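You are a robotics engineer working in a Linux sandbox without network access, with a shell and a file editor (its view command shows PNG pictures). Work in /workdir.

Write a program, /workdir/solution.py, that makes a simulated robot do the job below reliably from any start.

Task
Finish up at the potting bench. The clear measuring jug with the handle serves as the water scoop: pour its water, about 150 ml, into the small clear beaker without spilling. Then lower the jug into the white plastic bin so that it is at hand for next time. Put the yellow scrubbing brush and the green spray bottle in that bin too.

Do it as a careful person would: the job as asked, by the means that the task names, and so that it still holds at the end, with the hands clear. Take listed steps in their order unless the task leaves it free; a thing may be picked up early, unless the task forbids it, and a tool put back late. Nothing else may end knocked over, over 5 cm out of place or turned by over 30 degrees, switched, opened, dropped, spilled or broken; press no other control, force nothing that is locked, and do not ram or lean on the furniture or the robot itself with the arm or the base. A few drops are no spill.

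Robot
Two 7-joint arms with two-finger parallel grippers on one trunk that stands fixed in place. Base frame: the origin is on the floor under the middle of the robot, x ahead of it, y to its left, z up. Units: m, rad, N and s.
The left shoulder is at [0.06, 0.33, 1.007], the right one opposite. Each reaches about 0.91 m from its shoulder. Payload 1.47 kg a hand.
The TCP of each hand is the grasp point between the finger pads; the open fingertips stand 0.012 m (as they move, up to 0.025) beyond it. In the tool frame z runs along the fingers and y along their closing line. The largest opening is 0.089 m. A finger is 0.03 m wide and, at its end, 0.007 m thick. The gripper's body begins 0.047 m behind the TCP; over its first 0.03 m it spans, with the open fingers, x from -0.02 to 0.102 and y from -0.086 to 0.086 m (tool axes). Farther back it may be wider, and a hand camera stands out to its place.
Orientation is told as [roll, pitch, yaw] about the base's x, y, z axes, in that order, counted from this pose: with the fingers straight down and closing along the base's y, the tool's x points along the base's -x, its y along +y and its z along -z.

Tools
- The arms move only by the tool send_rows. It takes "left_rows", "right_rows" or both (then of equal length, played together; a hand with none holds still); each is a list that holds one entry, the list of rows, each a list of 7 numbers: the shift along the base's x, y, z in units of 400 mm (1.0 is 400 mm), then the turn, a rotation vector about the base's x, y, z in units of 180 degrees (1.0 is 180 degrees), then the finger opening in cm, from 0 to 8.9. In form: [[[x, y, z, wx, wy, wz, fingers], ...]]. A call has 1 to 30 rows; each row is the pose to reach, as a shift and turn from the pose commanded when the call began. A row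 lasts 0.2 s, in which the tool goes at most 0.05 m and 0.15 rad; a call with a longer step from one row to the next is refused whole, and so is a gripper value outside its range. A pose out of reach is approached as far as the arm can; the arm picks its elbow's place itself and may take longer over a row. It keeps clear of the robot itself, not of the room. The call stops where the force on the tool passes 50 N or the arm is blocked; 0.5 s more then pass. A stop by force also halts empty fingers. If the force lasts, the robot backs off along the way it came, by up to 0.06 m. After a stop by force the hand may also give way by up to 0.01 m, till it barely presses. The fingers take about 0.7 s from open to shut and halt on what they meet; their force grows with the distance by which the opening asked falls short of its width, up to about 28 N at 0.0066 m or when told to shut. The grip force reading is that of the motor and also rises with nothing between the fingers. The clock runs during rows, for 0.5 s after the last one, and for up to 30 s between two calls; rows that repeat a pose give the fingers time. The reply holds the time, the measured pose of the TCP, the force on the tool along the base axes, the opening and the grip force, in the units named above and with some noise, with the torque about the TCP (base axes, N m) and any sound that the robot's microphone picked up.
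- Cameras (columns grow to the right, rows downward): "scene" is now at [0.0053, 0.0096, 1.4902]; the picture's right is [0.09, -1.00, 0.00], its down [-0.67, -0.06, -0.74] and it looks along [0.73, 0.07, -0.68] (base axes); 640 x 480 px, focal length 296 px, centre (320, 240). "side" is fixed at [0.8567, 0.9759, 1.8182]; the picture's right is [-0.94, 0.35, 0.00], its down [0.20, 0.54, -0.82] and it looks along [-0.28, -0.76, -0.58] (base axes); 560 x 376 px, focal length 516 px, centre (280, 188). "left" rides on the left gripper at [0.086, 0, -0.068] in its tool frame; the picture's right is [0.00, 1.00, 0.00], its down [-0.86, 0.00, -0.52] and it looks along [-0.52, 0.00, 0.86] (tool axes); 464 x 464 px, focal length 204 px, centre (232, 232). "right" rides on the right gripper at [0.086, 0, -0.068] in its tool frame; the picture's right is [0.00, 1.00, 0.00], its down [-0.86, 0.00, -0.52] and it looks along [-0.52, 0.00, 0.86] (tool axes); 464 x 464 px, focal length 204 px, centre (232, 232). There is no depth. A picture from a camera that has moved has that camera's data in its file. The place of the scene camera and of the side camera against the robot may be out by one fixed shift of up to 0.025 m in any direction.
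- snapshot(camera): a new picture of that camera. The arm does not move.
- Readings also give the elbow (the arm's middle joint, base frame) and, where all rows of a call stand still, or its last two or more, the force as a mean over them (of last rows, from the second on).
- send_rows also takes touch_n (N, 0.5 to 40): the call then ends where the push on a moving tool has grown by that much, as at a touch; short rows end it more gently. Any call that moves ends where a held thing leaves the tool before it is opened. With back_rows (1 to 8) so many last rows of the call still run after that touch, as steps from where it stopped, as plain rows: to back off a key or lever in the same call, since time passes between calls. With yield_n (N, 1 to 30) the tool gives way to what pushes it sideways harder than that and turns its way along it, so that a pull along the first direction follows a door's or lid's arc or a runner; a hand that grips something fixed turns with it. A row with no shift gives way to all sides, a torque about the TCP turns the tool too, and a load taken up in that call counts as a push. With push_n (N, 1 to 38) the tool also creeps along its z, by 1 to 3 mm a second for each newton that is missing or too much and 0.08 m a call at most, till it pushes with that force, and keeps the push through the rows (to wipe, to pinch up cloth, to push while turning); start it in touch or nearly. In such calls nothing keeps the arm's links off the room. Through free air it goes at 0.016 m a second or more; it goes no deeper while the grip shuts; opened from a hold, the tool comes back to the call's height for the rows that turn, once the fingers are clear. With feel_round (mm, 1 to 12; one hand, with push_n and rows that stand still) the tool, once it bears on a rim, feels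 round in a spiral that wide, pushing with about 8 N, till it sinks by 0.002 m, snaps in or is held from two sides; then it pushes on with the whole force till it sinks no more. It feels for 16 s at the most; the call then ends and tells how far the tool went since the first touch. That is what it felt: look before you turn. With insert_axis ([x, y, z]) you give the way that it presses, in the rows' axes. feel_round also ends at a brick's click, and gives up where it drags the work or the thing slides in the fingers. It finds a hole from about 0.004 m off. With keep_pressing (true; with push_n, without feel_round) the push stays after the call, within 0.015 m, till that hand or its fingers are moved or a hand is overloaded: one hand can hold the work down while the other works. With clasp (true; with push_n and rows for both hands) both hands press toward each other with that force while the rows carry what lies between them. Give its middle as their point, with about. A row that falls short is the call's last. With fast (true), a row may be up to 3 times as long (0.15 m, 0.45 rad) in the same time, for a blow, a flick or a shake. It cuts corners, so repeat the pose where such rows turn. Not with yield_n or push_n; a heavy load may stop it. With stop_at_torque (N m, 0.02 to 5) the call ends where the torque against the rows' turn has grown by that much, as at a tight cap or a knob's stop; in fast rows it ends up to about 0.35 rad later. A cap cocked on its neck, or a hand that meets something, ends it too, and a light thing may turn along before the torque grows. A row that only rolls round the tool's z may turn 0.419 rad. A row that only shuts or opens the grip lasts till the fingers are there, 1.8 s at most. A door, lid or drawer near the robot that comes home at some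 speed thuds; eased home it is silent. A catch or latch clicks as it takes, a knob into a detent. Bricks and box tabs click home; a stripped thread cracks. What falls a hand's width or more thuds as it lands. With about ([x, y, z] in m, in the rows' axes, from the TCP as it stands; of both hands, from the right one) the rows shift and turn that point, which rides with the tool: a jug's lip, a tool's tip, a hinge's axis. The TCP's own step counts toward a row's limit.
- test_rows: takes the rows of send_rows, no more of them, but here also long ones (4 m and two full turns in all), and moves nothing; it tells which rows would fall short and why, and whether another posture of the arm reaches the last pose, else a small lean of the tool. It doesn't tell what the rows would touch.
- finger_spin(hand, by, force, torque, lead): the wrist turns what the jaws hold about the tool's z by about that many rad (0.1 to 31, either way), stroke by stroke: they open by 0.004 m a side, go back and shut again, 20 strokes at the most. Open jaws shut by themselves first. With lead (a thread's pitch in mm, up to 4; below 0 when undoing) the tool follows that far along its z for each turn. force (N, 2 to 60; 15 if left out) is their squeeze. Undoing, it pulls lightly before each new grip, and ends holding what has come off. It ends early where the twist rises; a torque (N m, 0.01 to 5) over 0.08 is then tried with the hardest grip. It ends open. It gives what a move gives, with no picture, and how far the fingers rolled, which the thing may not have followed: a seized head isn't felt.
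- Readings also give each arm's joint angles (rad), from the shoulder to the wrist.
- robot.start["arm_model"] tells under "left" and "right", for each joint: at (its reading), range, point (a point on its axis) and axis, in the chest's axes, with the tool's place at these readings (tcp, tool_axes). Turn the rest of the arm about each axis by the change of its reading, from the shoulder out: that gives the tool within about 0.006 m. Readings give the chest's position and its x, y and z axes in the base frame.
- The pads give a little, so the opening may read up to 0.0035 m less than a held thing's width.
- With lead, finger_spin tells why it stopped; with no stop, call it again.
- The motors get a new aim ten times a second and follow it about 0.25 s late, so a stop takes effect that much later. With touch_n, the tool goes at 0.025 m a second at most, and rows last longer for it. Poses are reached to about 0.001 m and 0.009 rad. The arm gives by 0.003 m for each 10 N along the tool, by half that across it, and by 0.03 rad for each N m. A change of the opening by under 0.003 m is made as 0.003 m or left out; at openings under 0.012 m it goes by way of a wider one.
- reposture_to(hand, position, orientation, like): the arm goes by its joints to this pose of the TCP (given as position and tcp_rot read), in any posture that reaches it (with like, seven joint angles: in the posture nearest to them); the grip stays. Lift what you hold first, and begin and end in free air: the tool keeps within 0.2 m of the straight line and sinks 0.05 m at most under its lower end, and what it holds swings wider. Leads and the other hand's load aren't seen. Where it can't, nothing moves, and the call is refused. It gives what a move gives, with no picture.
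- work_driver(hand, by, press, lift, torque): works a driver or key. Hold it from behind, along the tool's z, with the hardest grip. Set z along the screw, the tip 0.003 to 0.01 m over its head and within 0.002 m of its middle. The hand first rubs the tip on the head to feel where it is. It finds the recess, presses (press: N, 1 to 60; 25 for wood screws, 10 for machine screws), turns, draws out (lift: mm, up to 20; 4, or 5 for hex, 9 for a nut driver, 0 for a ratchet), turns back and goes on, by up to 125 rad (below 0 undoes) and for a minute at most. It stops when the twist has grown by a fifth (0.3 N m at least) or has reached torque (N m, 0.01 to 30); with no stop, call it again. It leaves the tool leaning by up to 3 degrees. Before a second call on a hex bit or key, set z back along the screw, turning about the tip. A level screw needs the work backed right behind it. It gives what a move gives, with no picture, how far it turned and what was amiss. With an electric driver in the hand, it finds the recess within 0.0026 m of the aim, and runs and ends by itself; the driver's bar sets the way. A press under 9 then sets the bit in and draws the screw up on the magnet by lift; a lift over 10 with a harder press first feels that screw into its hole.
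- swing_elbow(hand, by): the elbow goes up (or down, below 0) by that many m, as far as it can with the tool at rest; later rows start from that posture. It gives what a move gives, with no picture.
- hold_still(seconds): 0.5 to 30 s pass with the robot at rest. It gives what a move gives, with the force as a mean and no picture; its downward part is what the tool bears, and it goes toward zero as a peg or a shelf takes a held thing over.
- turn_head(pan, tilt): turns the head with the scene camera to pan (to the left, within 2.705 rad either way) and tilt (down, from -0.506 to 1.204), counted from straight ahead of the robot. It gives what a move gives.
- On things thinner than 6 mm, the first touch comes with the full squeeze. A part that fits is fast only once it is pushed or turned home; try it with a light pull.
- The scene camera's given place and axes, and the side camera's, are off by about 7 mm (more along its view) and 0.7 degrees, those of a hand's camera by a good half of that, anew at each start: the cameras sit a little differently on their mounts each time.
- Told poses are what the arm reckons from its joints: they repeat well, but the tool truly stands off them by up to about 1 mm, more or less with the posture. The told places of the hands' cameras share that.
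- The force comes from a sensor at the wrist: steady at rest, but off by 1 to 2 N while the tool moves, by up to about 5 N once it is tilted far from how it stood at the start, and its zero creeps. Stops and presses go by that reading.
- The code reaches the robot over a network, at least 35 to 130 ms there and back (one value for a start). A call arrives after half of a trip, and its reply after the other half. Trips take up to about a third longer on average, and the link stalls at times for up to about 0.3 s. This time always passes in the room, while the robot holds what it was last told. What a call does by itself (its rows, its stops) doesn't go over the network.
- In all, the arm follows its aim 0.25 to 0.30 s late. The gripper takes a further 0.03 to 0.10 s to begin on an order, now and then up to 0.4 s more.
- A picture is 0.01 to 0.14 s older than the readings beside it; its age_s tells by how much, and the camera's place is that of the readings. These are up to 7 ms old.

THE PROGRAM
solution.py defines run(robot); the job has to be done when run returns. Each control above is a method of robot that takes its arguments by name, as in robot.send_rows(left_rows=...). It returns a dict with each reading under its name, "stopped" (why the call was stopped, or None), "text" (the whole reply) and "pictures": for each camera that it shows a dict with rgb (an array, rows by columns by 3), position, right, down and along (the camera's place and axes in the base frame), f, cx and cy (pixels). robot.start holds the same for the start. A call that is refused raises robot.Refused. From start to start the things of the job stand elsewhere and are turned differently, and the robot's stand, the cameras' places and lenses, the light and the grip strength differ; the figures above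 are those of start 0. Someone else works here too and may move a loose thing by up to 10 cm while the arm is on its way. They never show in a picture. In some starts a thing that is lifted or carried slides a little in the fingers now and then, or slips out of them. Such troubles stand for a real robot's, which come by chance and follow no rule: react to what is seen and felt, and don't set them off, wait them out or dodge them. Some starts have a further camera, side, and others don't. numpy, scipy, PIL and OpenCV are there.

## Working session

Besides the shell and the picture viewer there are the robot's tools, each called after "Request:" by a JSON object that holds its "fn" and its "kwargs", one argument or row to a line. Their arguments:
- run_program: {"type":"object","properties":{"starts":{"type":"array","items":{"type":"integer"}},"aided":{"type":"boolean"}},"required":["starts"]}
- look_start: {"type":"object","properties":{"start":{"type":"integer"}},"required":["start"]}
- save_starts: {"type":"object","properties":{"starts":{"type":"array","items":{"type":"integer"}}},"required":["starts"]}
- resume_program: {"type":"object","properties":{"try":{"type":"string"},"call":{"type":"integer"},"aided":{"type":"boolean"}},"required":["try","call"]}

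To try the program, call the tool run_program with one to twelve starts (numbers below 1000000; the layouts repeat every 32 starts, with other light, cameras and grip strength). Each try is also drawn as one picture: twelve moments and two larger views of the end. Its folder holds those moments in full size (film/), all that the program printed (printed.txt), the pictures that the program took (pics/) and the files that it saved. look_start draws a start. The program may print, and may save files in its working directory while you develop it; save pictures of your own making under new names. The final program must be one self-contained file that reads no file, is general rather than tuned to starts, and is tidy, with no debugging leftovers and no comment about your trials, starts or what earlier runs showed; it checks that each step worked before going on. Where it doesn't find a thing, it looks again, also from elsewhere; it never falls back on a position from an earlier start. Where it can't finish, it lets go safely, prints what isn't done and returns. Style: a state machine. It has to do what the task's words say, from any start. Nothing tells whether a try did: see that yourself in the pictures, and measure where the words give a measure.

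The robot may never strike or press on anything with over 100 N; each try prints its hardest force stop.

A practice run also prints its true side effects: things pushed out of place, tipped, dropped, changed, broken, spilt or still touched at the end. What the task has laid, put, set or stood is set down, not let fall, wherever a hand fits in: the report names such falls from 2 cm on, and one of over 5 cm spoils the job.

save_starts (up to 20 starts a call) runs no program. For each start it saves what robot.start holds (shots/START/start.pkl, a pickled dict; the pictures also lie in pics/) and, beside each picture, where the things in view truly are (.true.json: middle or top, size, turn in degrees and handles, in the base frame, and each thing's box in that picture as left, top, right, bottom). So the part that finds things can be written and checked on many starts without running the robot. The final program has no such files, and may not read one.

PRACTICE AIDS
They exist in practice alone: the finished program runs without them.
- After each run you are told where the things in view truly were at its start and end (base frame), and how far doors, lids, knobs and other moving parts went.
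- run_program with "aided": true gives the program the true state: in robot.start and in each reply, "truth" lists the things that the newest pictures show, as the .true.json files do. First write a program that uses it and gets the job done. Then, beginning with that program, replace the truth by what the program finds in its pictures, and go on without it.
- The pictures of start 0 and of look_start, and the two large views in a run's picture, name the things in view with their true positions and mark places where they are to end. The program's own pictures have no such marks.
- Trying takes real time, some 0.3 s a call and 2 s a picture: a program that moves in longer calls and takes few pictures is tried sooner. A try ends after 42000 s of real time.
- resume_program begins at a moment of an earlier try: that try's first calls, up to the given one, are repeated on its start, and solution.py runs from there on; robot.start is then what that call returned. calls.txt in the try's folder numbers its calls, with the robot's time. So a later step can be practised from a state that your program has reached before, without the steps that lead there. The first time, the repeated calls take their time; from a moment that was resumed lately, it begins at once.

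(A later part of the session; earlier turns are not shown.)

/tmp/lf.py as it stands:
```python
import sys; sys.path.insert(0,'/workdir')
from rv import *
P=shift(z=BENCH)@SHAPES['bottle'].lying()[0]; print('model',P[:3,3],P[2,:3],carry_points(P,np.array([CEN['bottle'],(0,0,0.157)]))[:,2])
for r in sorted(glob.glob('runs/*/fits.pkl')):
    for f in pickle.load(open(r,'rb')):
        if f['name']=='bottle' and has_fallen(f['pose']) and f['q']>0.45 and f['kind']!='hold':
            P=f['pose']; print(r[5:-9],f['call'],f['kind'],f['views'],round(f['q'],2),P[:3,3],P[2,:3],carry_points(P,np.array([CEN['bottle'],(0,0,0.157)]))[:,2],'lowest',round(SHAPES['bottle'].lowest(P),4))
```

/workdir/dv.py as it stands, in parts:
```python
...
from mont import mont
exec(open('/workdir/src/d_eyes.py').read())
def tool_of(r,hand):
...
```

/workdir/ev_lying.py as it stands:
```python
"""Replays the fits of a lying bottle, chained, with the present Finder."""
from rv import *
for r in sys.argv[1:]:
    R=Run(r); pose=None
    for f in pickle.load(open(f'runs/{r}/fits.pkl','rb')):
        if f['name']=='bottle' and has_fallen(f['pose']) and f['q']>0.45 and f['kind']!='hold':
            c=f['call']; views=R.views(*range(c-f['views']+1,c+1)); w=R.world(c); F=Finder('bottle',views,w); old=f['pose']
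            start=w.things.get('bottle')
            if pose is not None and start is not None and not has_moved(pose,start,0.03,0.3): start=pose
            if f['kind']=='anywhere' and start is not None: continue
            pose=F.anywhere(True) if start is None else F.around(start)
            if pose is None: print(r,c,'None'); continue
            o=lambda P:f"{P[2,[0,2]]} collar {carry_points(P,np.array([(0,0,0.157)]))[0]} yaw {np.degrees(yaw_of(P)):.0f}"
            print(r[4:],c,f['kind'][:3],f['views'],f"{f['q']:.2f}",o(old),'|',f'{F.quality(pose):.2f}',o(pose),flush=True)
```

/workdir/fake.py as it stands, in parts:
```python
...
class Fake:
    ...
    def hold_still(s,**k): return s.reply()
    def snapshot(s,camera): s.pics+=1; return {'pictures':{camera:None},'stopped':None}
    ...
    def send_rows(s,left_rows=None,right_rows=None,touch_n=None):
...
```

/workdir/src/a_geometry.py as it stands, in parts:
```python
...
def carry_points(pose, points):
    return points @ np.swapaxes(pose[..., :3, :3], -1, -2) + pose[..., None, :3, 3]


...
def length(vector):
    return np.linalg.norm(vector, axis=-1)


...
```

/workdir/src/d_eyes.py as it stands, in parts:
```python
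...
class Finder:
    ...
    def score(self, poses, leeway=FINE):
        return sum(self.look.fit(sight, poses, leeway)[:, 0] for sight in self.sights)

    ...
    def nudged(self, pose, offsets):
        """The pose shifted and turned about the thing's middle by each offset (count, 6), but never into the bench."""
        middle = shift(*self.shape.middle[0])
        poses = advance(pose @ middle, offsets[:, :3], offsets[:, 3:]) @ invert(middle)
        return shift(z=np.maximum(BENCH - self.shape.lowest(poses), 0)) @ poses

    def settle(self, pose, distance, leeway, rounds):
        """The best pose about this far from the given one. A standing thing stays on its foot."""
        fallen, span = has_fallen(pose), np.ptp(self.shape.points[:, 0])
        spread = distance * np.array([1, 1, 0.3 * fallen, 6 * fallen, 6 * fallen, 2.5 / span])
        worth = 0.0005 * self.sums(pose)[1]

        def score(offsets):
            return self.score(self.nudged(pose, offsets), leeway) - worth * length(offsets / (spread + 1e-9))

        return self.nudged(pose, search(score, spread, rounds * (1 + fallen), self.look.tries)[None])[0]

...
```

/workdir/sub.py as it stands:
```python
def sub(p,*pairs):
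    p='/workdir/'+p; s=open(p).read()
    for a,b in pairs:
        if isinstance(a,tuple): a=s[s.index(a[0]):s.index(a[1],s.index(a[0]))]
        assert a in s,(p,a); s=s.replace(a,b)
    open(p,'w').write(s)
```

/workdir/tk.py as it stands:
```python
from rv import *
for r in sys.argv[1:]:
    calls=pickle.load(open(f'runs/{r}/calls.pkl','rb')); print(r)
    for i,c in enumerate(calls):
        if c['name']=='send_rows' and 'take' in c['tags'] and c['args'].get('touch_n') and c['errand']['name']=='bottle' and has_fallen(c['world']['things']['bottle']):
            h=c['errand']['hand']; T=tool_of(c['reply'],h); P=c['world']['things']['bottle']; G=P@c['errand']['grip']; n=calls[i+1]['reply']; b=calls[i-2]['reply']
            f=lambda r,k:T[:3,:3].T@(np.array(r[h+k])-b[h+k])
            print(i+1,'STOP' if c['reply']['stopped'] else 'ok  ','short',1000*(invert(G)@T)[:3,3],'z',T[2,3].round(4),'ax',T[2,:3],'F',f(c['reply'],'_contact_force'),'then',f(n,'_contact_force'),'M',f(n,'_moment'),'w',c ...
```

```bash
cd /workdir; export OMP_NUM_THREADS=1; python /tmp/lf.py | grep "^045"; python tk.py 045_start19 045_start59 045_start44; python tk2.py 045_start19 045_start59 045_start44
```

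```text
045_start14 30 anywhere 3 0.74 [0.737 0.44  0.93 ] [ 0.072  0.995 -0.072] [0.922 0.919] lowest 0.9
045_start14 35 around 1 0.86 [0.735 0.433 0.945] [ 0.057  0.988 -0.14 ] [0.929 0.923] lowest 0.9
045_start14 37 around 1 0.72 [0.736 0.43  0.971] [ 0.135  0.958 -0.251] [0.942 0.932] lowest 0.9
045_start14 47 around 3 0.72 [0.736 0.44  0.93 ] [ 0.085  0.994 -0.068] [0.922 0.919] lowest 0.9
045_start14 47 anywhere 3 0.72 [0.736 0.44  0.93 ] [ 0.085  0.994 -0.068] [0.922 0.919] lowest 0.9
045_start14 52 around 1 0.87 [0.736 0.434 0.946] [ 0.045  0.988 -0.149] [0.929 0.923] lowest 0.9
045_start14 54 around 1 0.77 [0.735 0.43  0.967] [ 0.111  0.966 -0.234] [0.94 0.93] lowest 0.9
045_start14 64 around 3 0.73 [0.736 0.44  0.93 ] [ 0.086  0.994 -0.071] [0.921 0.919] lowest 0.9
045_start14 64 anywhere 3 0.73 [0.736 0.44  0.93 ] [ 0.086  0.994 -0.071] [0.921 0.919] lowest 0.9
045_start14 69 around 1 0.87 [0.735 0.434 0.944] [ 0.067  0.988 -0.137] [0.928 0.923] lowest 0.9
045_start14 71 around 1 0.74 [0.736 0.429 0.972] [ 0.107  0.96  -0.258] [0.942 0.932] lowest 0.9
045_start14 81 around 3 0.71 [0.735 0.439 0.93 ] [ 0.093  0.994 -0.065] [0.922 0.919] lowest 0.9
045_start14 81 anywhere 3 0.71 [0.735 0.439 0.93 ] [ 0.093  0.994 -0.065] [0.922 0.919] lowest 0.9
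045_start14 86 around 1 0.86 [0.734 0.433 0.944] [ 0.073  0.988 -0.134] [0.928 0.923] lowest 0.9
045_start14 88 around 1 0.74 [0.735 0.43  0.969] [ 0.129  0.961 -0.244] [0.941 0.931] lowest 0.9
045_start14 98 around 3 0.75 [0.737 0.44  0.931] [ 0.07   0.995 -0.076] [0.922 0.919] lowest 0.9001
045_start14 98 anywhere 3 0.75 [0.737 0.44  0.931] [ 0.07   0.995 -0.076] [0.922 0.919] lowest 0.9001
045_start14 103 around 1 0.87 [0.735 0.434 0.944] [-0.002  0.99  -0.142] [0.928 0.921] lowest 0.9
045_start14 105 around 1 0.73 [0.738 0.431 0.979] [ 0.064  0.954 -0.292] [0.945 0.933] lowest 0.9004
045_start14 115 around 3 0.75 [0.737 0.44  0.93 ] [ 0.076  0.995 -0.071] [0.921 0.919] lowest 0.9
045_start14 115 anywhere 3 0.75 [0.737 0.44  0.93 ] [ 0.076  0.995 -0.071] [0.921 0.919] lowest 0.9
045_start14 120 around 1 0.86 [0.735 0.433 0.945] [ 0.066  0.988 -0.138] [0.929 0.923] lowest 0.9
045_start14 122 around 1 0.75 [0.736 0.431 0.966] [ 0.101  0.968 -0.23 ] [0.939 0.93 ] lowest 0.9
045_start14 132 around 3 0.68 [0.735 0.441 0.929] [ 0.187  0.982 -0.041] [0.923 0.923] lowest 0.9011
045_start14 132 anywhere 3 0.68 [0.735 0.441 0.929] [ 0.187  0.982 -0.041] [0.923 0.923] lowest 0.9011
045_start14 137 around 1 0.82 [0.734 0.434 0.936] [ 0.2    0.977 -0.075] [0.926 0.924] lowest 0.9
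045_start14 139 around 1 0.77 [0.736 0.43  0.953] [ 0.127  0.977 -0.171] [0.933 0.927] lowest 0.9
045_start14 149 around 3 0.72 [0.735 0.44  0.933] [ 0.117  0.99  -0.079] [0.923 0.92 ] lowest 0.9001
045_start14 149 anywhere 3 0.72 [0.735 0.44  0.933] [ 0.117  0.99  -0.079] [0.923 0.92 ] lowest 0.9001
045_start14 154 around 1 0.87 [0.735 0.434 0.944] [ 0.056  0.989 -0.138] [0.928 0.923] lowest 0.9
045_start14 156 around 1 0.74 [0.735 0.43  0.971] [ 0.119  0.96  -0.252] [0.942 0.931] lowest 0.9
045_start14 166 around 3 0.74 [0.736 0.439 0.93 ] [ 0.068  0.995 -0.068] [0.922 0.919] lowest 0.9
045_start14 166 anywhere 3 0.74 [0.736 0.439 0.93 ] [ 0.068  0.995 -0.068] [0.922 0.919] lowest 0.9
045_start14 171 around 1 0.87 [0.736 0.433 0.946] [ 0.026  0.988 -0.152] [0.929 0.923] lowest 0.9
045_start14 173 around 1 0.73 [0.736 0.43  0.974] [ 0.141  0.954 -0.263] [0.944 0.933] lowest 0.9
045_start14 183 around 3 0.75 [0.737 0.439 0.93 ] [ 0.074  0.995 -0.072] [0.921 0.919] lowest 0.9
045_start14 183 anywhere 3 0.75 [0.737 0.439 0.93 ] [ 0.074  0.995 -0.072] [0.921 0.919] lowest 0.9
045_start19 29 anywhere 3 0.56 [0.702 0.476 0.934] [-0.041 -0.994 -0.097] [0.924 0.919] lowest 0.9
045_start19 34 around 1 0.72 [0.705 0.475 0.946] [ 0.038 -0.988 -0.153] [0.929 0.922] lowest 0.9
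045_start19 36 around 1 0.78 [0.706 0.476 0.946] [ 0.042 -0.988 -0.151] [0.929 0.922] lowest 0.9
045_start19 50 around 1 0.77 [0.625 0.318 0.947] [ 0.032 -0.987 -0.156] [0.929 0.922] lowest 0.9
045_start19 56 around 3 0.62 [0.621 0.319 0.938] [ 0.051 -0.992 -0.117] [0.925 0.92 ] lowest 0.9
045_start19 56 anywhere 3 0.62 [0.621 0.319 0.938] [ 0.051 -0.992 -0.117] [0.925 0.92 ] lowest 0.9
045_start19 61 around 1 0.75 [0.624 0.317 0.936] [ 0.043 -0.993 -0.107] [0.924 0.92 ] lowest 0.9001
045_start19 63 around 1 0.7 [0.624 0.316 0.932] [ 0.029 -0.996 -0.089] [0.922 0.918] lowest 0.9
045_start19 80 around 1 0.73 [0.545 0.317 0.937] [ 0.015 -0.993 -0.114] [0.925 0.92 ] lowest 0.9
045_start19 86 around 3 0.5 [0.544 0.317 0.932] [ 0.048 -0.995 -0.086] [0.922 0.918] lowest 0.9
045_start19 86 anywhere 3 0.5 [0.544 0.317 0.932] [ 0.048 -0.995 -0.086] [0.922 0.918] lowest 0.9
045_start19 91 around 1 0.73 [0.544 0.317 0.932] [ 0.047 -0.995 -0.086] [0.922 0.918] lowest 0.9
045_start19 93 around 1 0.68 [0.544 0.316 0.932] [ 0.043 -0.995 -0.086] [0.922 0.918] lowest 0.9
045_start19 104 around 3 0.52 [0.544 0.315 0.932] [ 0.046 -0.995 -0.086] [0.922 0.918] lowest 0.9
045_start19 104 anywhere 3 0.52 [0.544 0.315 0.932] [ 0.046 -0.995 -0.086] [0.922 0.918] lowest 0.9
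045_start19 109 around 1 0.75 [0.544 0.316 0.932] [ 0.05  -0.995 -0.086] [0.922 0.918] lowest 0.9
045_start19 111 around 1 0.64 [0.544 0.316 0.932] [ 0.05  -0.995 -0.086] [0.922 0.918] lowest 0.9
045_start33 29 anywhere 3 0.55 [0.769 0.126 0.932] [ 0.024 -0.996 -0.09 ] [0.922 0.918] lowest 0.9
045_start41 29 anywhere 3 0.65 [0.703 0.195 0.939] [-0.037  0.994 -0.099] [0.928 0.924] lowest 0.9045
045_start41 34 around 1 0.89 [0.706 0.203 0.947] [-0.005  0.987 -0.16 ] [0.929 0.922] lowest 0.9
045_start41 36 around 1 0.83 [0.708 0.204 0.974] [ 0.01   0.96  -0.279] [0.943 0.93 ] lowest 0.9
045_start41 46 around 3 0.63 [0.7   0.191 0.941] [ 0.192  0.979 -0.071] [0.931 0.929] lowest 0.9057
045_start41 46 anywhere 3 0.63 [0.7   0.191 0.941] [ 0.192  0.979 -0.071] [0.931 0.929] lowest 0.9057
045_start44 30 anywhere 3 0.58 [0.716 0.301 0.941] [ 0.062 -0.993 -0.105] [0.929 0.925] lowest 0.9053
045_start44 35 around 1 0.85 [0.721 0.308 0.948] [ 0.049 -0.986 -0.159] [0.93  0.923] lowest 0.9
045_start44 37 around 1 0.73 [0.721 0.307 0.949] [ 0.059 -0.985 -0.163] [0.93  0.923] lowest 0.9
045_start44 52 around 1 0.77 [0.482 0.145 0.953] [ 0.044 -0.982 -0.183] [0.932 0.924] lowest 0.9001
045_start44 59 around 3 0.56 [0.482 0.145 0.944] [ 0.075 -0.989 -0.128] [0.929 0.924] lowest 0.9028
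045_start44 59 anywhere 3 0.56 [0.482 0.145 0.944] [ 0.075 -0.989 -0.128] [0.929 0.924] lowest 0.9028
045_start44 64 around 1 0.8 [0.481 0.146 0.938] [ 0.086 -0.99  -0.109] [0.925 0.921] lowest 0.9001
045_start44 66 around 1 0.79 [0.48  0.146 0.932] [ 0.014 -0.996 -0.088] [0.922 0.918] lowest 0.9
045_start44 68 around 1 0.79 [0.481 0.146 0.932] [ 0.018 -0.996 -0.088] [0.922 0.918] lowest 0.9
045_start59 29 anywhere 3 0.7 [0.674 0.28  0.938] [ 0.058 -0.992 -0.113] [0.925 0.92 ] lowest 0.9
045_start59 34 around 1 0.75 [0.676 0.28  0.939] [ 0.053 -0.992 -0.117] [0.925 0.92 ] lowest 0.9
045_start59 36 around 1 0.77 [0.676 0.277 0.938] [ 0.053 -0.992 -0.116] [0.925 0.92 ] lowest 0.9
045_start59 53 anywhere 3 0.71 [0.56  0.33  0.938] [ 0.042 -0.992 -0.115] [0.925 0.92 ] lowest 0.9
045_start59 58 around 1 0.78 [0.56  0.329 0.935] [ 0.042 -0.994 -0.102] [0.923 0.919] lowest 0.9
045_start59 60 around 1 0.68 [0.56  0.33  0.933] [ 0.026 -0.995 -0.093] [0.922 0.918] lowest 0.9
045_start19
37 ok   short [-0.671  0.088  0.547] z 0.9369 ax [ 0.591  0.045 -0.806] F [-0.02   0.547 -0.48 ] then [-0.253 -0.299  0.294] M [-0.031  0.058  0.005] w 0.0465 trigger at y -0.04
64 ok   short [ 0.062 -0.828  1.428] z 0.9299 ax [ 0.136  0.031 -0.99 ] F [0.319 0.572 0.768] then [0.275 0.151 0.749] M [ 0.033 -0.039 -0.007] w 0.0456 trigger at y -0.039
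94 STOP short [  0.533  -0.853 -11.851] z 0.9421 ax [-0.087  0.047 -0.995] F [ 0.503 -0.571  0.633] then [ 0.495 -0.567  0.533] M [-0.071 -0.071  0.003] w 0.0459 trigger at y -0.039
112 ok   short [-0.72   1.453  0.596] z 0.93 ax [-0.085  0.051 -0.995] F [0.323 0.247 0.186] then [0.464 0.235 0.173] M [ 0.045 -0.054  0.003] w 0.0459 trigger at y -0.041
045_start59
37 ok   short [-0.353 -0.13  -0.149] z 0.9348 ax [ 0.4    0.056 -0.915] F [ 0.461  0.356 -0.105] then [ 0.709  0.393 -0.322] M [ 0.067 -0.104 -0.01 ] w 0.0464 trigger at y -0.04
61 ok   short [-0.113 -0.946 -0.188] z 0.9318 ax [ 0.129  0.023 -0.991] F [-0.071  0.114 -0.814] then [ 0.043 -0.072 -0.702] M [ 0.018 -0.032 -0.008] w 0.046 trigger at y -0.039
045_start44
38 ok   short [-0.024  0.539 -0.743] z 0.9395 ax [ 0.585  0.057 -0.809] F [ 0.233 -0.49  -0.237] then [-0.028 -0.335  0.327] M [-0.053 -0.006 -0.014] w 0.0465 trigger at y -0.041
69 ok   short [ 0.521 -0.684  0.458] z 0.9308 ax [ 0.136  0.017 -0.991] F [ 0.484 -0.148  0.064] then [ 0.159 -0.418  0.015] M [-0.043 -0.016  0.004] w 0.0456 trigger at y -0.039
045_start19
37 ok   tip middle in true frame [  1.747  -1.232 159.267] yaw err 0.1 95 [(array([-37.395,  -0.241, 180.697]),)]
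64 ok   tip middle in true frame [  0.577  10.063 157.96 ] yaw err -0.3 95 [(array([-37.395,  -0.241, 180.697]),)]
94 STOP tip middle in true frame [ -0.324  -1.897 155.927] yaw err 0.4 95 [(array([-38.801,  -0.228, 180.549]),)]
112 ok   tip middle in true frame [  3.61   10.467 153.422] yaw err -0.2 95 [(array([-37.49 ,  -0.152, 179.68 ]),)]
045_start59
37 ok   tip middle in true frame [  1.319   3.235 160.33 ] yaw err 1.3 95 [(array([-37.643,  -0.228, 180.558]),)]
61 ok   tip middle in true frame [ -0.55    8.264 157.014] yaw err 0.4 95 [(array([-39.003,  -0.17 , 179.888]),)]
045_start44
38 ok   tip middle in true frame [  2.242  -3.618 157.585] yaw err 0.4 95 [(array([-37.691,  -0.176, 179.954]),)]
69 ok   tip middle in true frame [  0.999   9.112 158.591] yaw err 0.3 95 [(array([-37.691,  -0.176, 179.954]),)]
```

```bash
cd /workdir; export OMP_NUM_THREADS=1; python - <<'EOF'
from sub import sub
sub('src/d_eyes.py',
('''"""The best pose about this far from the given one. A standing thing stays on its foot."""''',
 '''"""The best pose about this far from the given one. What stands stays on its foot; what lies, lies low."""'''),
('''            return self.score(self.nudged(pose, offsets), leeway) - worth * length(offsets / (spread + 1e-9))
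''','''            poses = self.nudged(pose, offsets)
            rise = carry_points(poses - pose, self.shape.middle)[:, 0, 2]
            return self.score(poses, leeway) - worth * (length(offsets / (spread + 1e-9)) + rise / 0.0001)
'''))
EOF
timeout 560 python ev_lying.py 045_start41 045_start44 045_start59 043_start9 043_start0 045_start14 | cut -c1-175
cat > solution.py <<'EOF'
import numpy as np
from scipy.spatial.transform import Rotation
def run(robot):
    r=robot.hold_still(seconds=1.0); f0=np.array(r['left_mean force']); m0=np.array(r['left_moment'])
    R=Rotation.from_euler('xyz',r['left_tcp_rot']).as_matrix()@np.diag([-1,1,-1]); p0=np.array(r['left_position'])
    def go(off,w,n=3):
        p=np.array(robot.hold_still(seconds=0.5)['left_position']); d=p0+R@off-p
        robot.send_rows(left_rows=[[[*(d*k/n/0.4),0,0,0,w] for k in range(1,n+1)]])
        r=robot.hold_still(seconds=0.6)
        return r,R.T@(np.array(r['left_mean force'])-f0),R.T@(np.array(r['left_moment'])-m0)
    for x,y,w in ((0,0,4.6),(-0.006,0,4.6),(0,0.003,4.6),(0,0,4.0)):
        go(np.array([x,y,0.02]),w)
        for z in np.arange(0.034,0.0601,0.002):
            r,f,m=go(np.array([x,y,z]),w,2)
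            if np.linalg.norm(f)>0.7: print(x,y,w,round(z,3),f.round(1),m.round(2),r['left_position'])
            if np.linalg.norm(f)>5: break
        robot.snapshot(camera='left'); print('end',x,y,w,round(z,3))
        go(np.array([x,y,0.02]),w)
EOF
```

```text
start41 29 any 3 0.65 [-0.037 -0.099] collar [0.809 0.31  0.924] yaw 138 | 0.63 [ 0.026 -0.087] collar [0.809 0.312 0.922] yaw 138
start41 34 aro 1 0.89 [-0.005 -0.16 ] collar [0.812 0.315 0.922] yaw 137 | 0.89 [ 0.004 -0.118] collar [0.812 0.315 0.92 ] yaw 137
start41 36 aro 1 0.83 [ 0.01  -0.279] collar [0.811 0.315 0.93 ] yaw 137 | 0.87 [ 0.007 -0.086] collar [0.813 0.317 0.918] yaw 137
start41 46 aro 3 0.63 [ 0.192 -0.071] collar [0.804 0.308 0.929] yaw 138 | 0.64 [ 0.057 -0.083] collar [0.806 0.309 0.926] yaw 138
start44 30 any 3 0.58 [ 0.062 -0.105] collar [0.871 0.284 0.925] yaw -96 | 0.57 [ 0.079 -0.102] collar [0.873 0.284 0.923] yaw -96
start44 35 aro 1 0.85 [ 0.049 -0.159] collar [0.875 0.289 0.923] yaw -97 | 0.86 [ 0.056 -0.122] collar [0.875 0.289 0.921] yaw -96
start44 37 aro 1 0.73 [ 0.059 -0.163] collar [0.875 0.29  0.923] yaw -96 | 0.74 [ 0.058 -0.116] collar [0.875 0.29  0.92 ] yaw -96
start44 52 aro 1 0.77 [ 0.044 -0.183] collar [0.636 0.129 0.924] yaw -95 | 0.79 [-0.026 -0.142] collar [0.636 0.129 0.922] yaw -96
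start44 59 aro 3 0.56 [ 0.075 -0.128] collar [0.636 0.127 0.924] yaw -96 | 0.56 [-0.009 -0.131] collar [0.637 0.127 0.922] yaw -97
start44 64 aro 1 0.80 [ 0.086 -0.109] collar [0.636 0.129 0.921] yaw -96 | 0.82 [ 0.059 -0.09 ] collar [0.636 0.13  0.919] yaw -95
start44 66 aro 1 0.79 [ 0.014 -0.088] collar [0.636 0.13  0.918] yaw -96 | 0.79 [ 0.045 -0.086] collar [0.636 0.13  0.918] yaw -96
start44 68 aro 1 0.79 [ 0.018 -0.088] collar [0.636 0.13  0.918] yaw -96 | 0.80 [ 0.038 -0.086] collar [0.636 0.13  0.918] yaw -96
start59 29 any 3 0.70 [ 0.058 -0.113] collar [0.799 0.186 0.92 ] yaw -126 | 0.69 [ 0.051 -0.094] collar [0.799 0.185 0.919] yaw -128
start59 34 aro 1 0.75 [ 0.053 -0.117] collar [0.799 0.184 0.92 ] yaw -127 | 0.77 [ 0.043 -0.086] collar [0.798 0.185 0.918] yaw -127
start59 36 aro 1 0.77 [ 0.053 -0.116] collar [0.8   0.183 0.92 ] yaw -127 | 0.79 [ 0.024 -0.088] collar [0.8   0.184 0.918] yaw -127
start59 53 any 3 0.71 [ 0.042 -0.115] collar [0.697 0.256 0.92 ] yaw -118 | 0.70 [ 0.04  -0.102] collar [0.698 0.257 0.919] yaw -118
start59 58 aro 1 0.78 [ 0.042 -0.102] collar [0.697 0.255 0.919] yaw -118 | 0.80 [ 0.024 -0.088] collar [0.697 0.255 0.918] yaw -118
start59 60 aro 1 0.68 [ 0.026 -0.093] collar [0.697 0.255 0.918] yaw -119 | 0.70 [ 0.012 -0.088] collar [0.696 0.255 0.918] yaw -119
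start9 29 any 3 0.73 [ 0.032 -0.09 ] collar [0.802 0.308 0.92 ] yaw 134 | 0.73 [ 0.014 -0.09 ] collar [0.804 0.31  0.918] yaw 134
start9 34 aro 1 0.88 [ 0.063 -0.195] collar [0.808 0.309 0.921] yaw 134 | 0.88 [ 0.001 -0.121] collar [0.807 0.308 0.92 ] yaw 134
start9 36 aro 1 0.88 [ 0.052 -0.213] collar [0.809 0.309 0.92 ] yaw 133 | 0.85 [-0.002 -0.091] collar [0.808 0.309 0.918] yaw 134
start9 50 aro 1 0.78 [ 0.079 -0.151] collar [0.648 0.308 0.93 ] yaw 134 | 0.87 [ 0.133 -0.056] collar [0.65 0.31 0.92] yaw 134
start9 56 aro 3 0.71 [-0.007 -0.096] collar [0.645 0.311 0.919] yaw 134 | 0.68 [ 0.095 -0.086] collar [0.645 0.31  0.92 ] yaw 134
start9 61 aro 1 0.73 [-0.01  -0.143] collar [0.648 0.308 0.914] yaw 133 | 0.68 [ 0.061 -0.076] collar [0.649 0.31  0.919] yaw 134
start9 63 aro 1 0.62 [-0.002 -0.126] collar [0.646 0.306 0.913] yaw 133 | 0.57 [-0.005 -0.088] collar [0.648 0.308 0.918] yaw 134
start0 29 any 3 0.76 [ 0.014 -0.125] collar [0.843 0.309 0.921] yaw -121 | 0.76 [ 0.017 -0.121] collar [0.844 0.31  0.92 ] yaw -121
start0 34 aro 1 0.85 [-0.023 -0.187] collar [0.849 0.31  0.919] yaw -122 | 0.84 [ 0.037 -0.121] collar [0.848 0.311 0.92 ] yaw -122
start0 36 aro 1 0.84 [-0.041 -0.208] collar [0.85  0.31  0.918] yaw -121 | 0.82 [ 0.027 -0.112] collar [0.849 0.31  0.92 ] yaw -121
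start0 50 aro 1 0.81 [ 0.037 -0.234] collar [0.691 0.311 0.921] yaw -120 | 0.78 [-0.164 -0.105] collar [0.689 0.311 0.923] yaw -122
start0 56 aro 3 0.76 [ 0.019 -0.172] collar [0.685 0.309 0.921] yaw -119 | 0.75 [ 0.063 -0.131] collar [0.686 0.308 0.921] yaw -120
start0 61 aro 1 0.75 [ 0.049 -0.197] collar [0.69  0.311 0.917] yaw -120 | 0.76 [ 0.012 -0.115] collar [0.69  0.311 0.92 ] yaw -121
start0 63 aro 1 0.69 [-0.014 -0.123] collar [0.688 0.312 0.914] yaw -121 | 0.64 [ 0.02  -0.087] collar [0.69  0.311 0.918] yaw -120
start0 65 aro 1 0.72 [-0.021 -0.122] collar [0.689 0.312 0.913] yaw -120 | 0.67 [ 0.021 -0.087] collar [0.69  0.311 0.918] yaw -121
start14 30 any 3 0.74 [ 0.072 -0.072] collar [0.881 0.378 0.919] yaw 66 | 0.73 [ 0.085 -0.07 ] collar [0.88  0.378 0.919] yaw 66
start14 35 aro 1 0.86 [ 0.057 -0.14 ] collar [0.879 0.375 0.923] yaw 68 | 0.86 [ 0.031 -0.12 ] collar [0.879 0.375 0.921] yaw 67
start14 37 aro 1 0.72 [ 0.135 -0.251] collar [0.877 0.376 0.932] yaw 67 | 0.77 [ 0.019 -0.088] collar [0.88  0.375 0.918] yaw 67
start14 47 aro 3 0.72 [ 0.085 -0.068] collar [0.88  0.377 0.919] yaw 66 | 0.72 [ 0.08  -0.068] collar [0.879 0.377 0.919] yaw 66
start14 52 aro 1 0.87 [ 0.045 -0.149] collar [0.88  0.375 0.923] yaw 67 | 0.88 [ 0.046 -0.117] collar [0.879 0.375 0.921] yaw 68
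start14 54 aro 1 0.77 [ 0.111 -0.234] collar [0.878 0.376 0.93 ] yaw 68 | 0.79 [ 0.034 -0.114] collar [0.88  0.375 0.92 ] yaw 68
start14 64 aro 3 0.73 [ 0.086 -0.071] collar [0.88  0.378 0.919] yaw 66 | 0.74 [ 0.122 -0.062] collar [0.881 0.378 0.919] yaw 66
start14 69 aro 1 0.87 [ 0.067 -0.137] collar [0.879 0.376 0.923] yaw 68 | 0.87 [ 0.061 -0.113] collar [0.879 0.376 0.921] yaw 67
start14 71 aro 1 0.74 [ 0.107 -0.258] collar [0.877 0.375 0.932] yaw 67 | 0.77 [ 0.058 -0.093] collar [0.88  0.375 0.92 ] yaw 67
start14 81 aro 3 0.71 [ 0.093 -0.065] collar [0.879 0.377 0.919] yaw 66 | 0.72 [ 0.083 -0.07 ] collar [0.88  0.378 0.919] yaw 67
start14 86 aro 1 0.86 [ 0.073 -0.134] collar [0.879 0.375 0.923] yaw 68 | 0.87 [ 0.075 -0.11 ] collar [0.879 0.376 0.921] yaw 67
start14 88 aro 1 0.74 [ 0.129 -0.244] collar [0.877 0.376 0.931] yaw 67 | 0.77 [ 0.068 -0.089] collar [0.879 0.375 0.92 ] yaw 68
start14 98 aro 3 0.75 [ 0.07  -0.076] collar [0.881 0.378 0.919] yaw 66 | 0.70 [ 0.024 -0.1  ] collar [0.875 0.376 0.921] yaw 67
start14 103 aro 1 0.87 [-0.002 -0.142] collar [0.879 0.375 0.921] yaw 68 | 0.87 [ 0.053 -0.122] collar [0.879 0.375 0.921] yaw 68
start14 105 aro 1 0.73 [ 0.064 -0.292] collar [0.878 0.377 0.933] yaw 68 | 0.79 [ 0.037 -0.081] collar [0.88  0.375 0.918] yaw 67
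start14 115 aro 3 0.75 [ 0.076 -0.071] collar [0.881 0.378 0.919] yaw 66 | 0.75 [ 0.062 -0.074] collar [0.881 0.378 0.919] yaw 67
start14 120 aro 1 0.86 [ 0.066 -0.138] collar [0.879 0.375 0.923] yaw 68 | 0.86 [ 0.065 -0.107] collar [0.88  0.375 0.921] yaw 67
start14 122 aro 1 0.75 [ 0.101 -0.23 ] collar [0.878 0.376 0.93 ] yaw 67 | 0.78 [ 0.067 -0.102] collar [0.88  0.375 0.921] yaw 67
start14 132 aro 3 0.68 [ 0.187 -0.041] collar [0.878 0.376 0.923] yaw 65 | 0.73 [ 0.07  -0.075] collar [0.88  0.378 0.919] yaw 67
start14 137 aro 1 0.82 [ 0.2   -0.075] collar [0.879 0.375 0.924] yaw 67 | 0.85 [ 0.057 -0.078] collar [0.88  0.375 0.919] yaw 67
start14 139 aro 1 0.77 [ 0.127 -0.171] collar [0.88  0.374 0.927] yaw 67 | 0.81 [ 0.053 -0.089] collar [0.88  0.375 0.919] yaw 67
start14 149 aro 3 0.72 [ 0.117 -0.079] collar [0.879 0.378 0.92 ] yaw 66 | 0.76 [ 0.038 -0.074] collar [0.881 0.379 0.919] yaw 67
start14 154 aro 1 0.87 [ 0.056 -0.138] collar [0.879 0.376 0.923] yaw 68 | 0.87 [ 0.039 -0.121] collar [0.88  0.375 0.921] yaw 67
start14 156 aro 1 0.74 [ 0.119 -0.252] collar [0.877 0.376 0.931] yaw 67 | 0.78 [ 0.021 -0.113] collar [0.879 0.375 0.92 ] yaw 68
start14 166 aro 3 0.74 [ 0.068 -0.068] collar [0.88  0.377 0.919] yaw 67 | 0.73 [ 0.022 -0.076] collar [0.88  0.375 0.919] yaw 67
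start14 171 aro 1 0.87 [ 0.026 -0.152] collar [0.879 0.375 0.923] yaw 68 | 0.88 [ 0.007 -0.106] collar [0.88  0.375 0.919] yaw 67
start14 173 aro 1 0.73 [ 0.141 -0.263] collar [0.878 0.376 0.933] yaw 67 | 0.79 [ 0.027 -0.091] collar [0.88  0.375 0.919] yaw 67
start14 183 aro 3 0.75 [ 0.074 -0.072] collar [0.882 0.378 0.919] yaw 67 | 0.76 [ 0.053 -0.068] collar [0.882 0.378 0.919] yaw 67
```

Request:
{"fn": "resume_program", "kwargs": {
  "try": "044_start12",
  "call": 67
}}

```text
start 12: the program ran to its end; ended at 323 s after 176 calls; force stops 0; side effects: none; picture: runs/046_start12/film.png
truly, at the start (base frame, m): measuring jug middle [0.449, 0.365, 0.972], turned -116.0 degrees; lab beaker middle [0.407, -0.083, 0.947], turned 23.0 degrees; linen basket middle [0.722, -0.293, 0.95], turned 64.0 degrees; bench brush middle [0.391, -0.26, 0.942], turned -106.0 degrees; plant mister middle [0.654, 0.239, 1.012], turned -70.0 degrees; plant mister trigger middle [0.644, 0.268, 1.08], turned to -0.0 degrees (shut 0.0, open 20.0)
truly, at the end (base frame, m): measuring jug middle [0.449, 0.365, 0.972], turned -116.0 degrees; lab beaker middle [0.407, -0.083, 0.947], turned 23.0 degrees; linen basket middle [0.722, -0.293, 0.95], turned 64.0 degrees; bench brush middle [0.391, -0.26, 0.942], turned -106.0 degrees; plant mister middle [0.569, 0.243, 0.922], turned -82.0 degrees; plant mister trigger middle [0.632, 0.282, 0.916], turned to -0.0 degrees (shut 0.0, open 20.0); moss tray middle [0.618, 0.6, 0.918], turned -90.0 degrees
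truly, parts that move: plant mister trigger turns from 0 (shut) to 20 (open) degrees: -0 at the start, -0 to -0 on the way, -0 at the end
0 0 4.6 0.05 [-1.2 -0.1 -2.6] [ 0.11  0.03 -0.04] [0.6188, 0.2445, 0.9406]
0 0 4.6 0.052 [-0.9  0.4 -5.6] [ 0.22  0.01 -0.03] [0.6187, 0.2445, 0.9405]
end 0 0 4.6 0.052
-0.006 0 4.6 0.05 [-0.6  0.7 -0.6] [0.04 0.09 0.  ] [0.6123, 0.2437, 0.9409]
-0.006 0 4.6 0.052 [-0.2  0.9 -3.9] [0.17 0.11 0.  ] [0.6123, 0.2436, 0.9407]
-0.006 0 4.6 0.054 [-2.4 -1.3 -8.5] [ 0.38  0.03 -0.08] [0.6117, 0.2448, 0.9394]
end -0.006 0 4.6 0.054
end 0 0.003 4.6 0.06
0 0 4.0 0.052 [-0.6  0.5 -0.2] [ 0.06  0.1  -0.  ] [0.6178, 0.2446, 0.9378]
end 0 0 4.0 0.06
```

```bash
cd /workdir && ls && cat build.sh && wc -l src/* && grep -n "def raising_grips" -A45 src/c_plan.py
```

```text
__pycache__
a1.py
a2.py
after.py
an.py
an1.py
an2.py
base.py
bs.py
bs1.py
build.sh
c1.py
c2.py
c3.py
c4.py
c5.py
cl.py
col.py
contact.py
cov.py
dv.py
e1.py
e2.py
e3.py
e4.py
e5.py
e6.py
ed1.py
ed2.py
ed3.py
ed4.py
ed5.py
ed6.py
endw.py
ev_caught.py
ev_hold.py
ev_lying.py
ev_search.py
exp.json
exp2.json
fake.py
g1.py
g2.py
gc.py
h1.py
h2.py
h3.py
hv.py
k1.py
k2.py
k3.py
k4.py
k5.py
land.py
land2.py
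land3.py
land4.py
land5.py
land6.py
ld.py
lev.py
mk_bottle.py
mk_caught.py
mk_hold.py
mk_land.py
mont.py
offline.py
old
op1.py
op2.py
op3.py
op4.py
p74.py
p74b.py
p74c.py
p74d.py
p_pour.py
patch1.py
pics
pl.py
plain.py
probe2.py
probe_head.py
probe_steps.py
q1.py
q2.py
q3.py
q4.py
q5.py
qj.py
rect.py
resume.txt
runs
rv.py
seq.py
shots
solution.py
src
start0
story.py
story2.py
su1.py
su2.py
sub.py
summ.py
t1.py
t2.py
t3.py
tj.py
tk.py
tk2.py
trace.py
tun.py
v
v3.py
w1.py
w10.py
w11.py
w12.py
w2.py
w3.py
w4.py
w5.py
w6.py
w7.py
w8.py
w9.py
watch.py
wet.py
wt.py
wt2.py
wt3.py
#!/bin/bash
cd /workdir/src
case $1 in
 aided) cat a_geometry.py b_arm.py c_plan.py d_eyes_aided.py e_body.py f_job.py z_record.py > ../solution.py;;
 record) cat a_geometry.py b_arm.py c_plan.py e_body.py d_eyes.py f_job.py z_record.py > ../solution.py;;
 resume) cat a_geometry.py b_arm.py c_plan.py e_body.py d_eyes.py f_job.py z_record.py z_resume.py > ../solution.py;;
 pour) cat a_geometry.py b_arm.py c_plan.py e_body.py d_eyes.py f_job.py z_pour.py > ../solution.py;;
 slide) cat a_geometry.py b_arm.py c_plan.py e_body.py d_eyes.py f_job.py z_slide.py > ../solution.py;;
 unhook) cat a_geometry.py b_arm.py c_plan.py e_body.py d_eyes.py f_job.py z_unhook.py > ../solution.py;;
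 topple) cat a_geometry.py b_arm.py c_plan.py e_body.py d_eyes.py f_job.py z_record.py z_topple.py > ../solution.py;;
 drop) cat a_geometry.py b_arm.py c_plan.py e_body.py d_eyes.py f_job.py z_record.py z_drop.py > ../solution.py;;
 *) cat a_geometry.py b_arm.py c_plan.py e_body.py d_eyes.py f_job.py > ../solution.py;;
esac
python3 -m py_compile ../solution.py && wc -l ../solution.py
   316 src/a_geometry.py
   119 src/b_arm.py
   427 src/c_plan.py
   527 src/d_eyes.py
    36 src/d_eyes_aided.py
   104 src/e_body.py
   609 src/f_job.py
    18 src/z_drop.py
    29 src/z_pour.py
    16 src/z_probe.py
    37 src/z_record.py
    26 src/z_resume.py
    82 src/z_slide.py
    28 src/z_topple.py
    26 src/z_unhook.py
  2400 total
77:def raising_grips():
78-    """For a bottle that lies on its side: by the collar, with the fingertips just clear of the bench.
79-
80-    Those that lean far toward its foot can only drag it, but they reach farther.
81-    """
82-    leans = ((90, 0.012), (76, 0.015), (103, 0.013), (120, 0.0155), (135, 0.0185))
83-    return [make_grip(place(0, 0, 0.153, side * np.pi / 2) @ turn_y(rad(lean)) @ FINGERS_DOWN @ shift(z=-back),
84-                      0.046, 0.032, 0.05 * abs(90 - lean)) for side in (-1, 1) for lean, back in leans]
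85-
86-
87-# ---------------------------------------------------------------- planning
88-
89-HOVER, CLOSE_BY = 0.13, 0.06      # how far from its grip the hand stops to look
90-FARTHEST_BACK = -0.75             # of the shoulder's second joint, in a posture that is reached by the joints
91-USUAL_COST, REGRIP_COST, LYING_COST = 5.0, 8.0, 14.0      # of stowing a thing, and what comes on top
92-FAILED_COST = 2.5                 # of a grip, for each time that it has come to nothing
93-EASY_REACH = 0.60                 # from a shoulder, for a thing that lies on the bench
94-LAST_DROP = 0.035                 # how far over its spot a thing is when it starts straight down
95-# Heights of a carried thing's foot over the bench, each with its cost.
96-OVER_BENCH = ((0.045, 0.0), (0.125, 2.5))
97-OVER_RIM = ((0.122, 2.2), (0.142, 0.7), (0.185, 1.1))
98-# The lip during the pour: the jug's tilt in degrees, how far short of the beaker's middle, how high over its rim.
99-POUR_PATH = np.array([(20, 0.05, 0.085), (45, 0.028, 0.042), (62, 0.016, 0.019), (78, 0.016, 0.012),
100-                      (100, 0.012, 0.012)])
101-POUR_PATH[:, 0] = rad(POUR_PATH[:, 0])
102-
103-
104-def pouring_pose(beaker, heading, extra, tilt):
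105-    """The jug's pose at a tilt. Its handle points along the heading; the lip is raised by the extra height."""
106-    back, up = (np.interp(tilt, POUR_PATH[:, 0], POUR_PATH[:, i]) for i in (1, 2))
107-    over = place(beaker[0, 3], beaker[1, 3], BENCH + BEAKER_HEIGHT + extra, heading)
108-    return over @ shift(back, 0, up) @ turn_y(-tilt) @ shift(*-JUG_LIP)
109-
110-
111-def gap_cost(gap):
112-    return 5 * np.maximum(1 - gap / 0.03, 0) ** 2
113-
114-
115-def cell_of(poses, size=0.03):
116-    """A number that is the same for poses close together."""
117-    return (np.round(poses[:, :2, 3] / size) @ (1000, 10) + np.round(yaw_of(poses) / rad(60))).astype(int)
118-
119-
120-class Plans:
121-    """Alternatives that are played through together: arrays with one entry for each."""
122-
```

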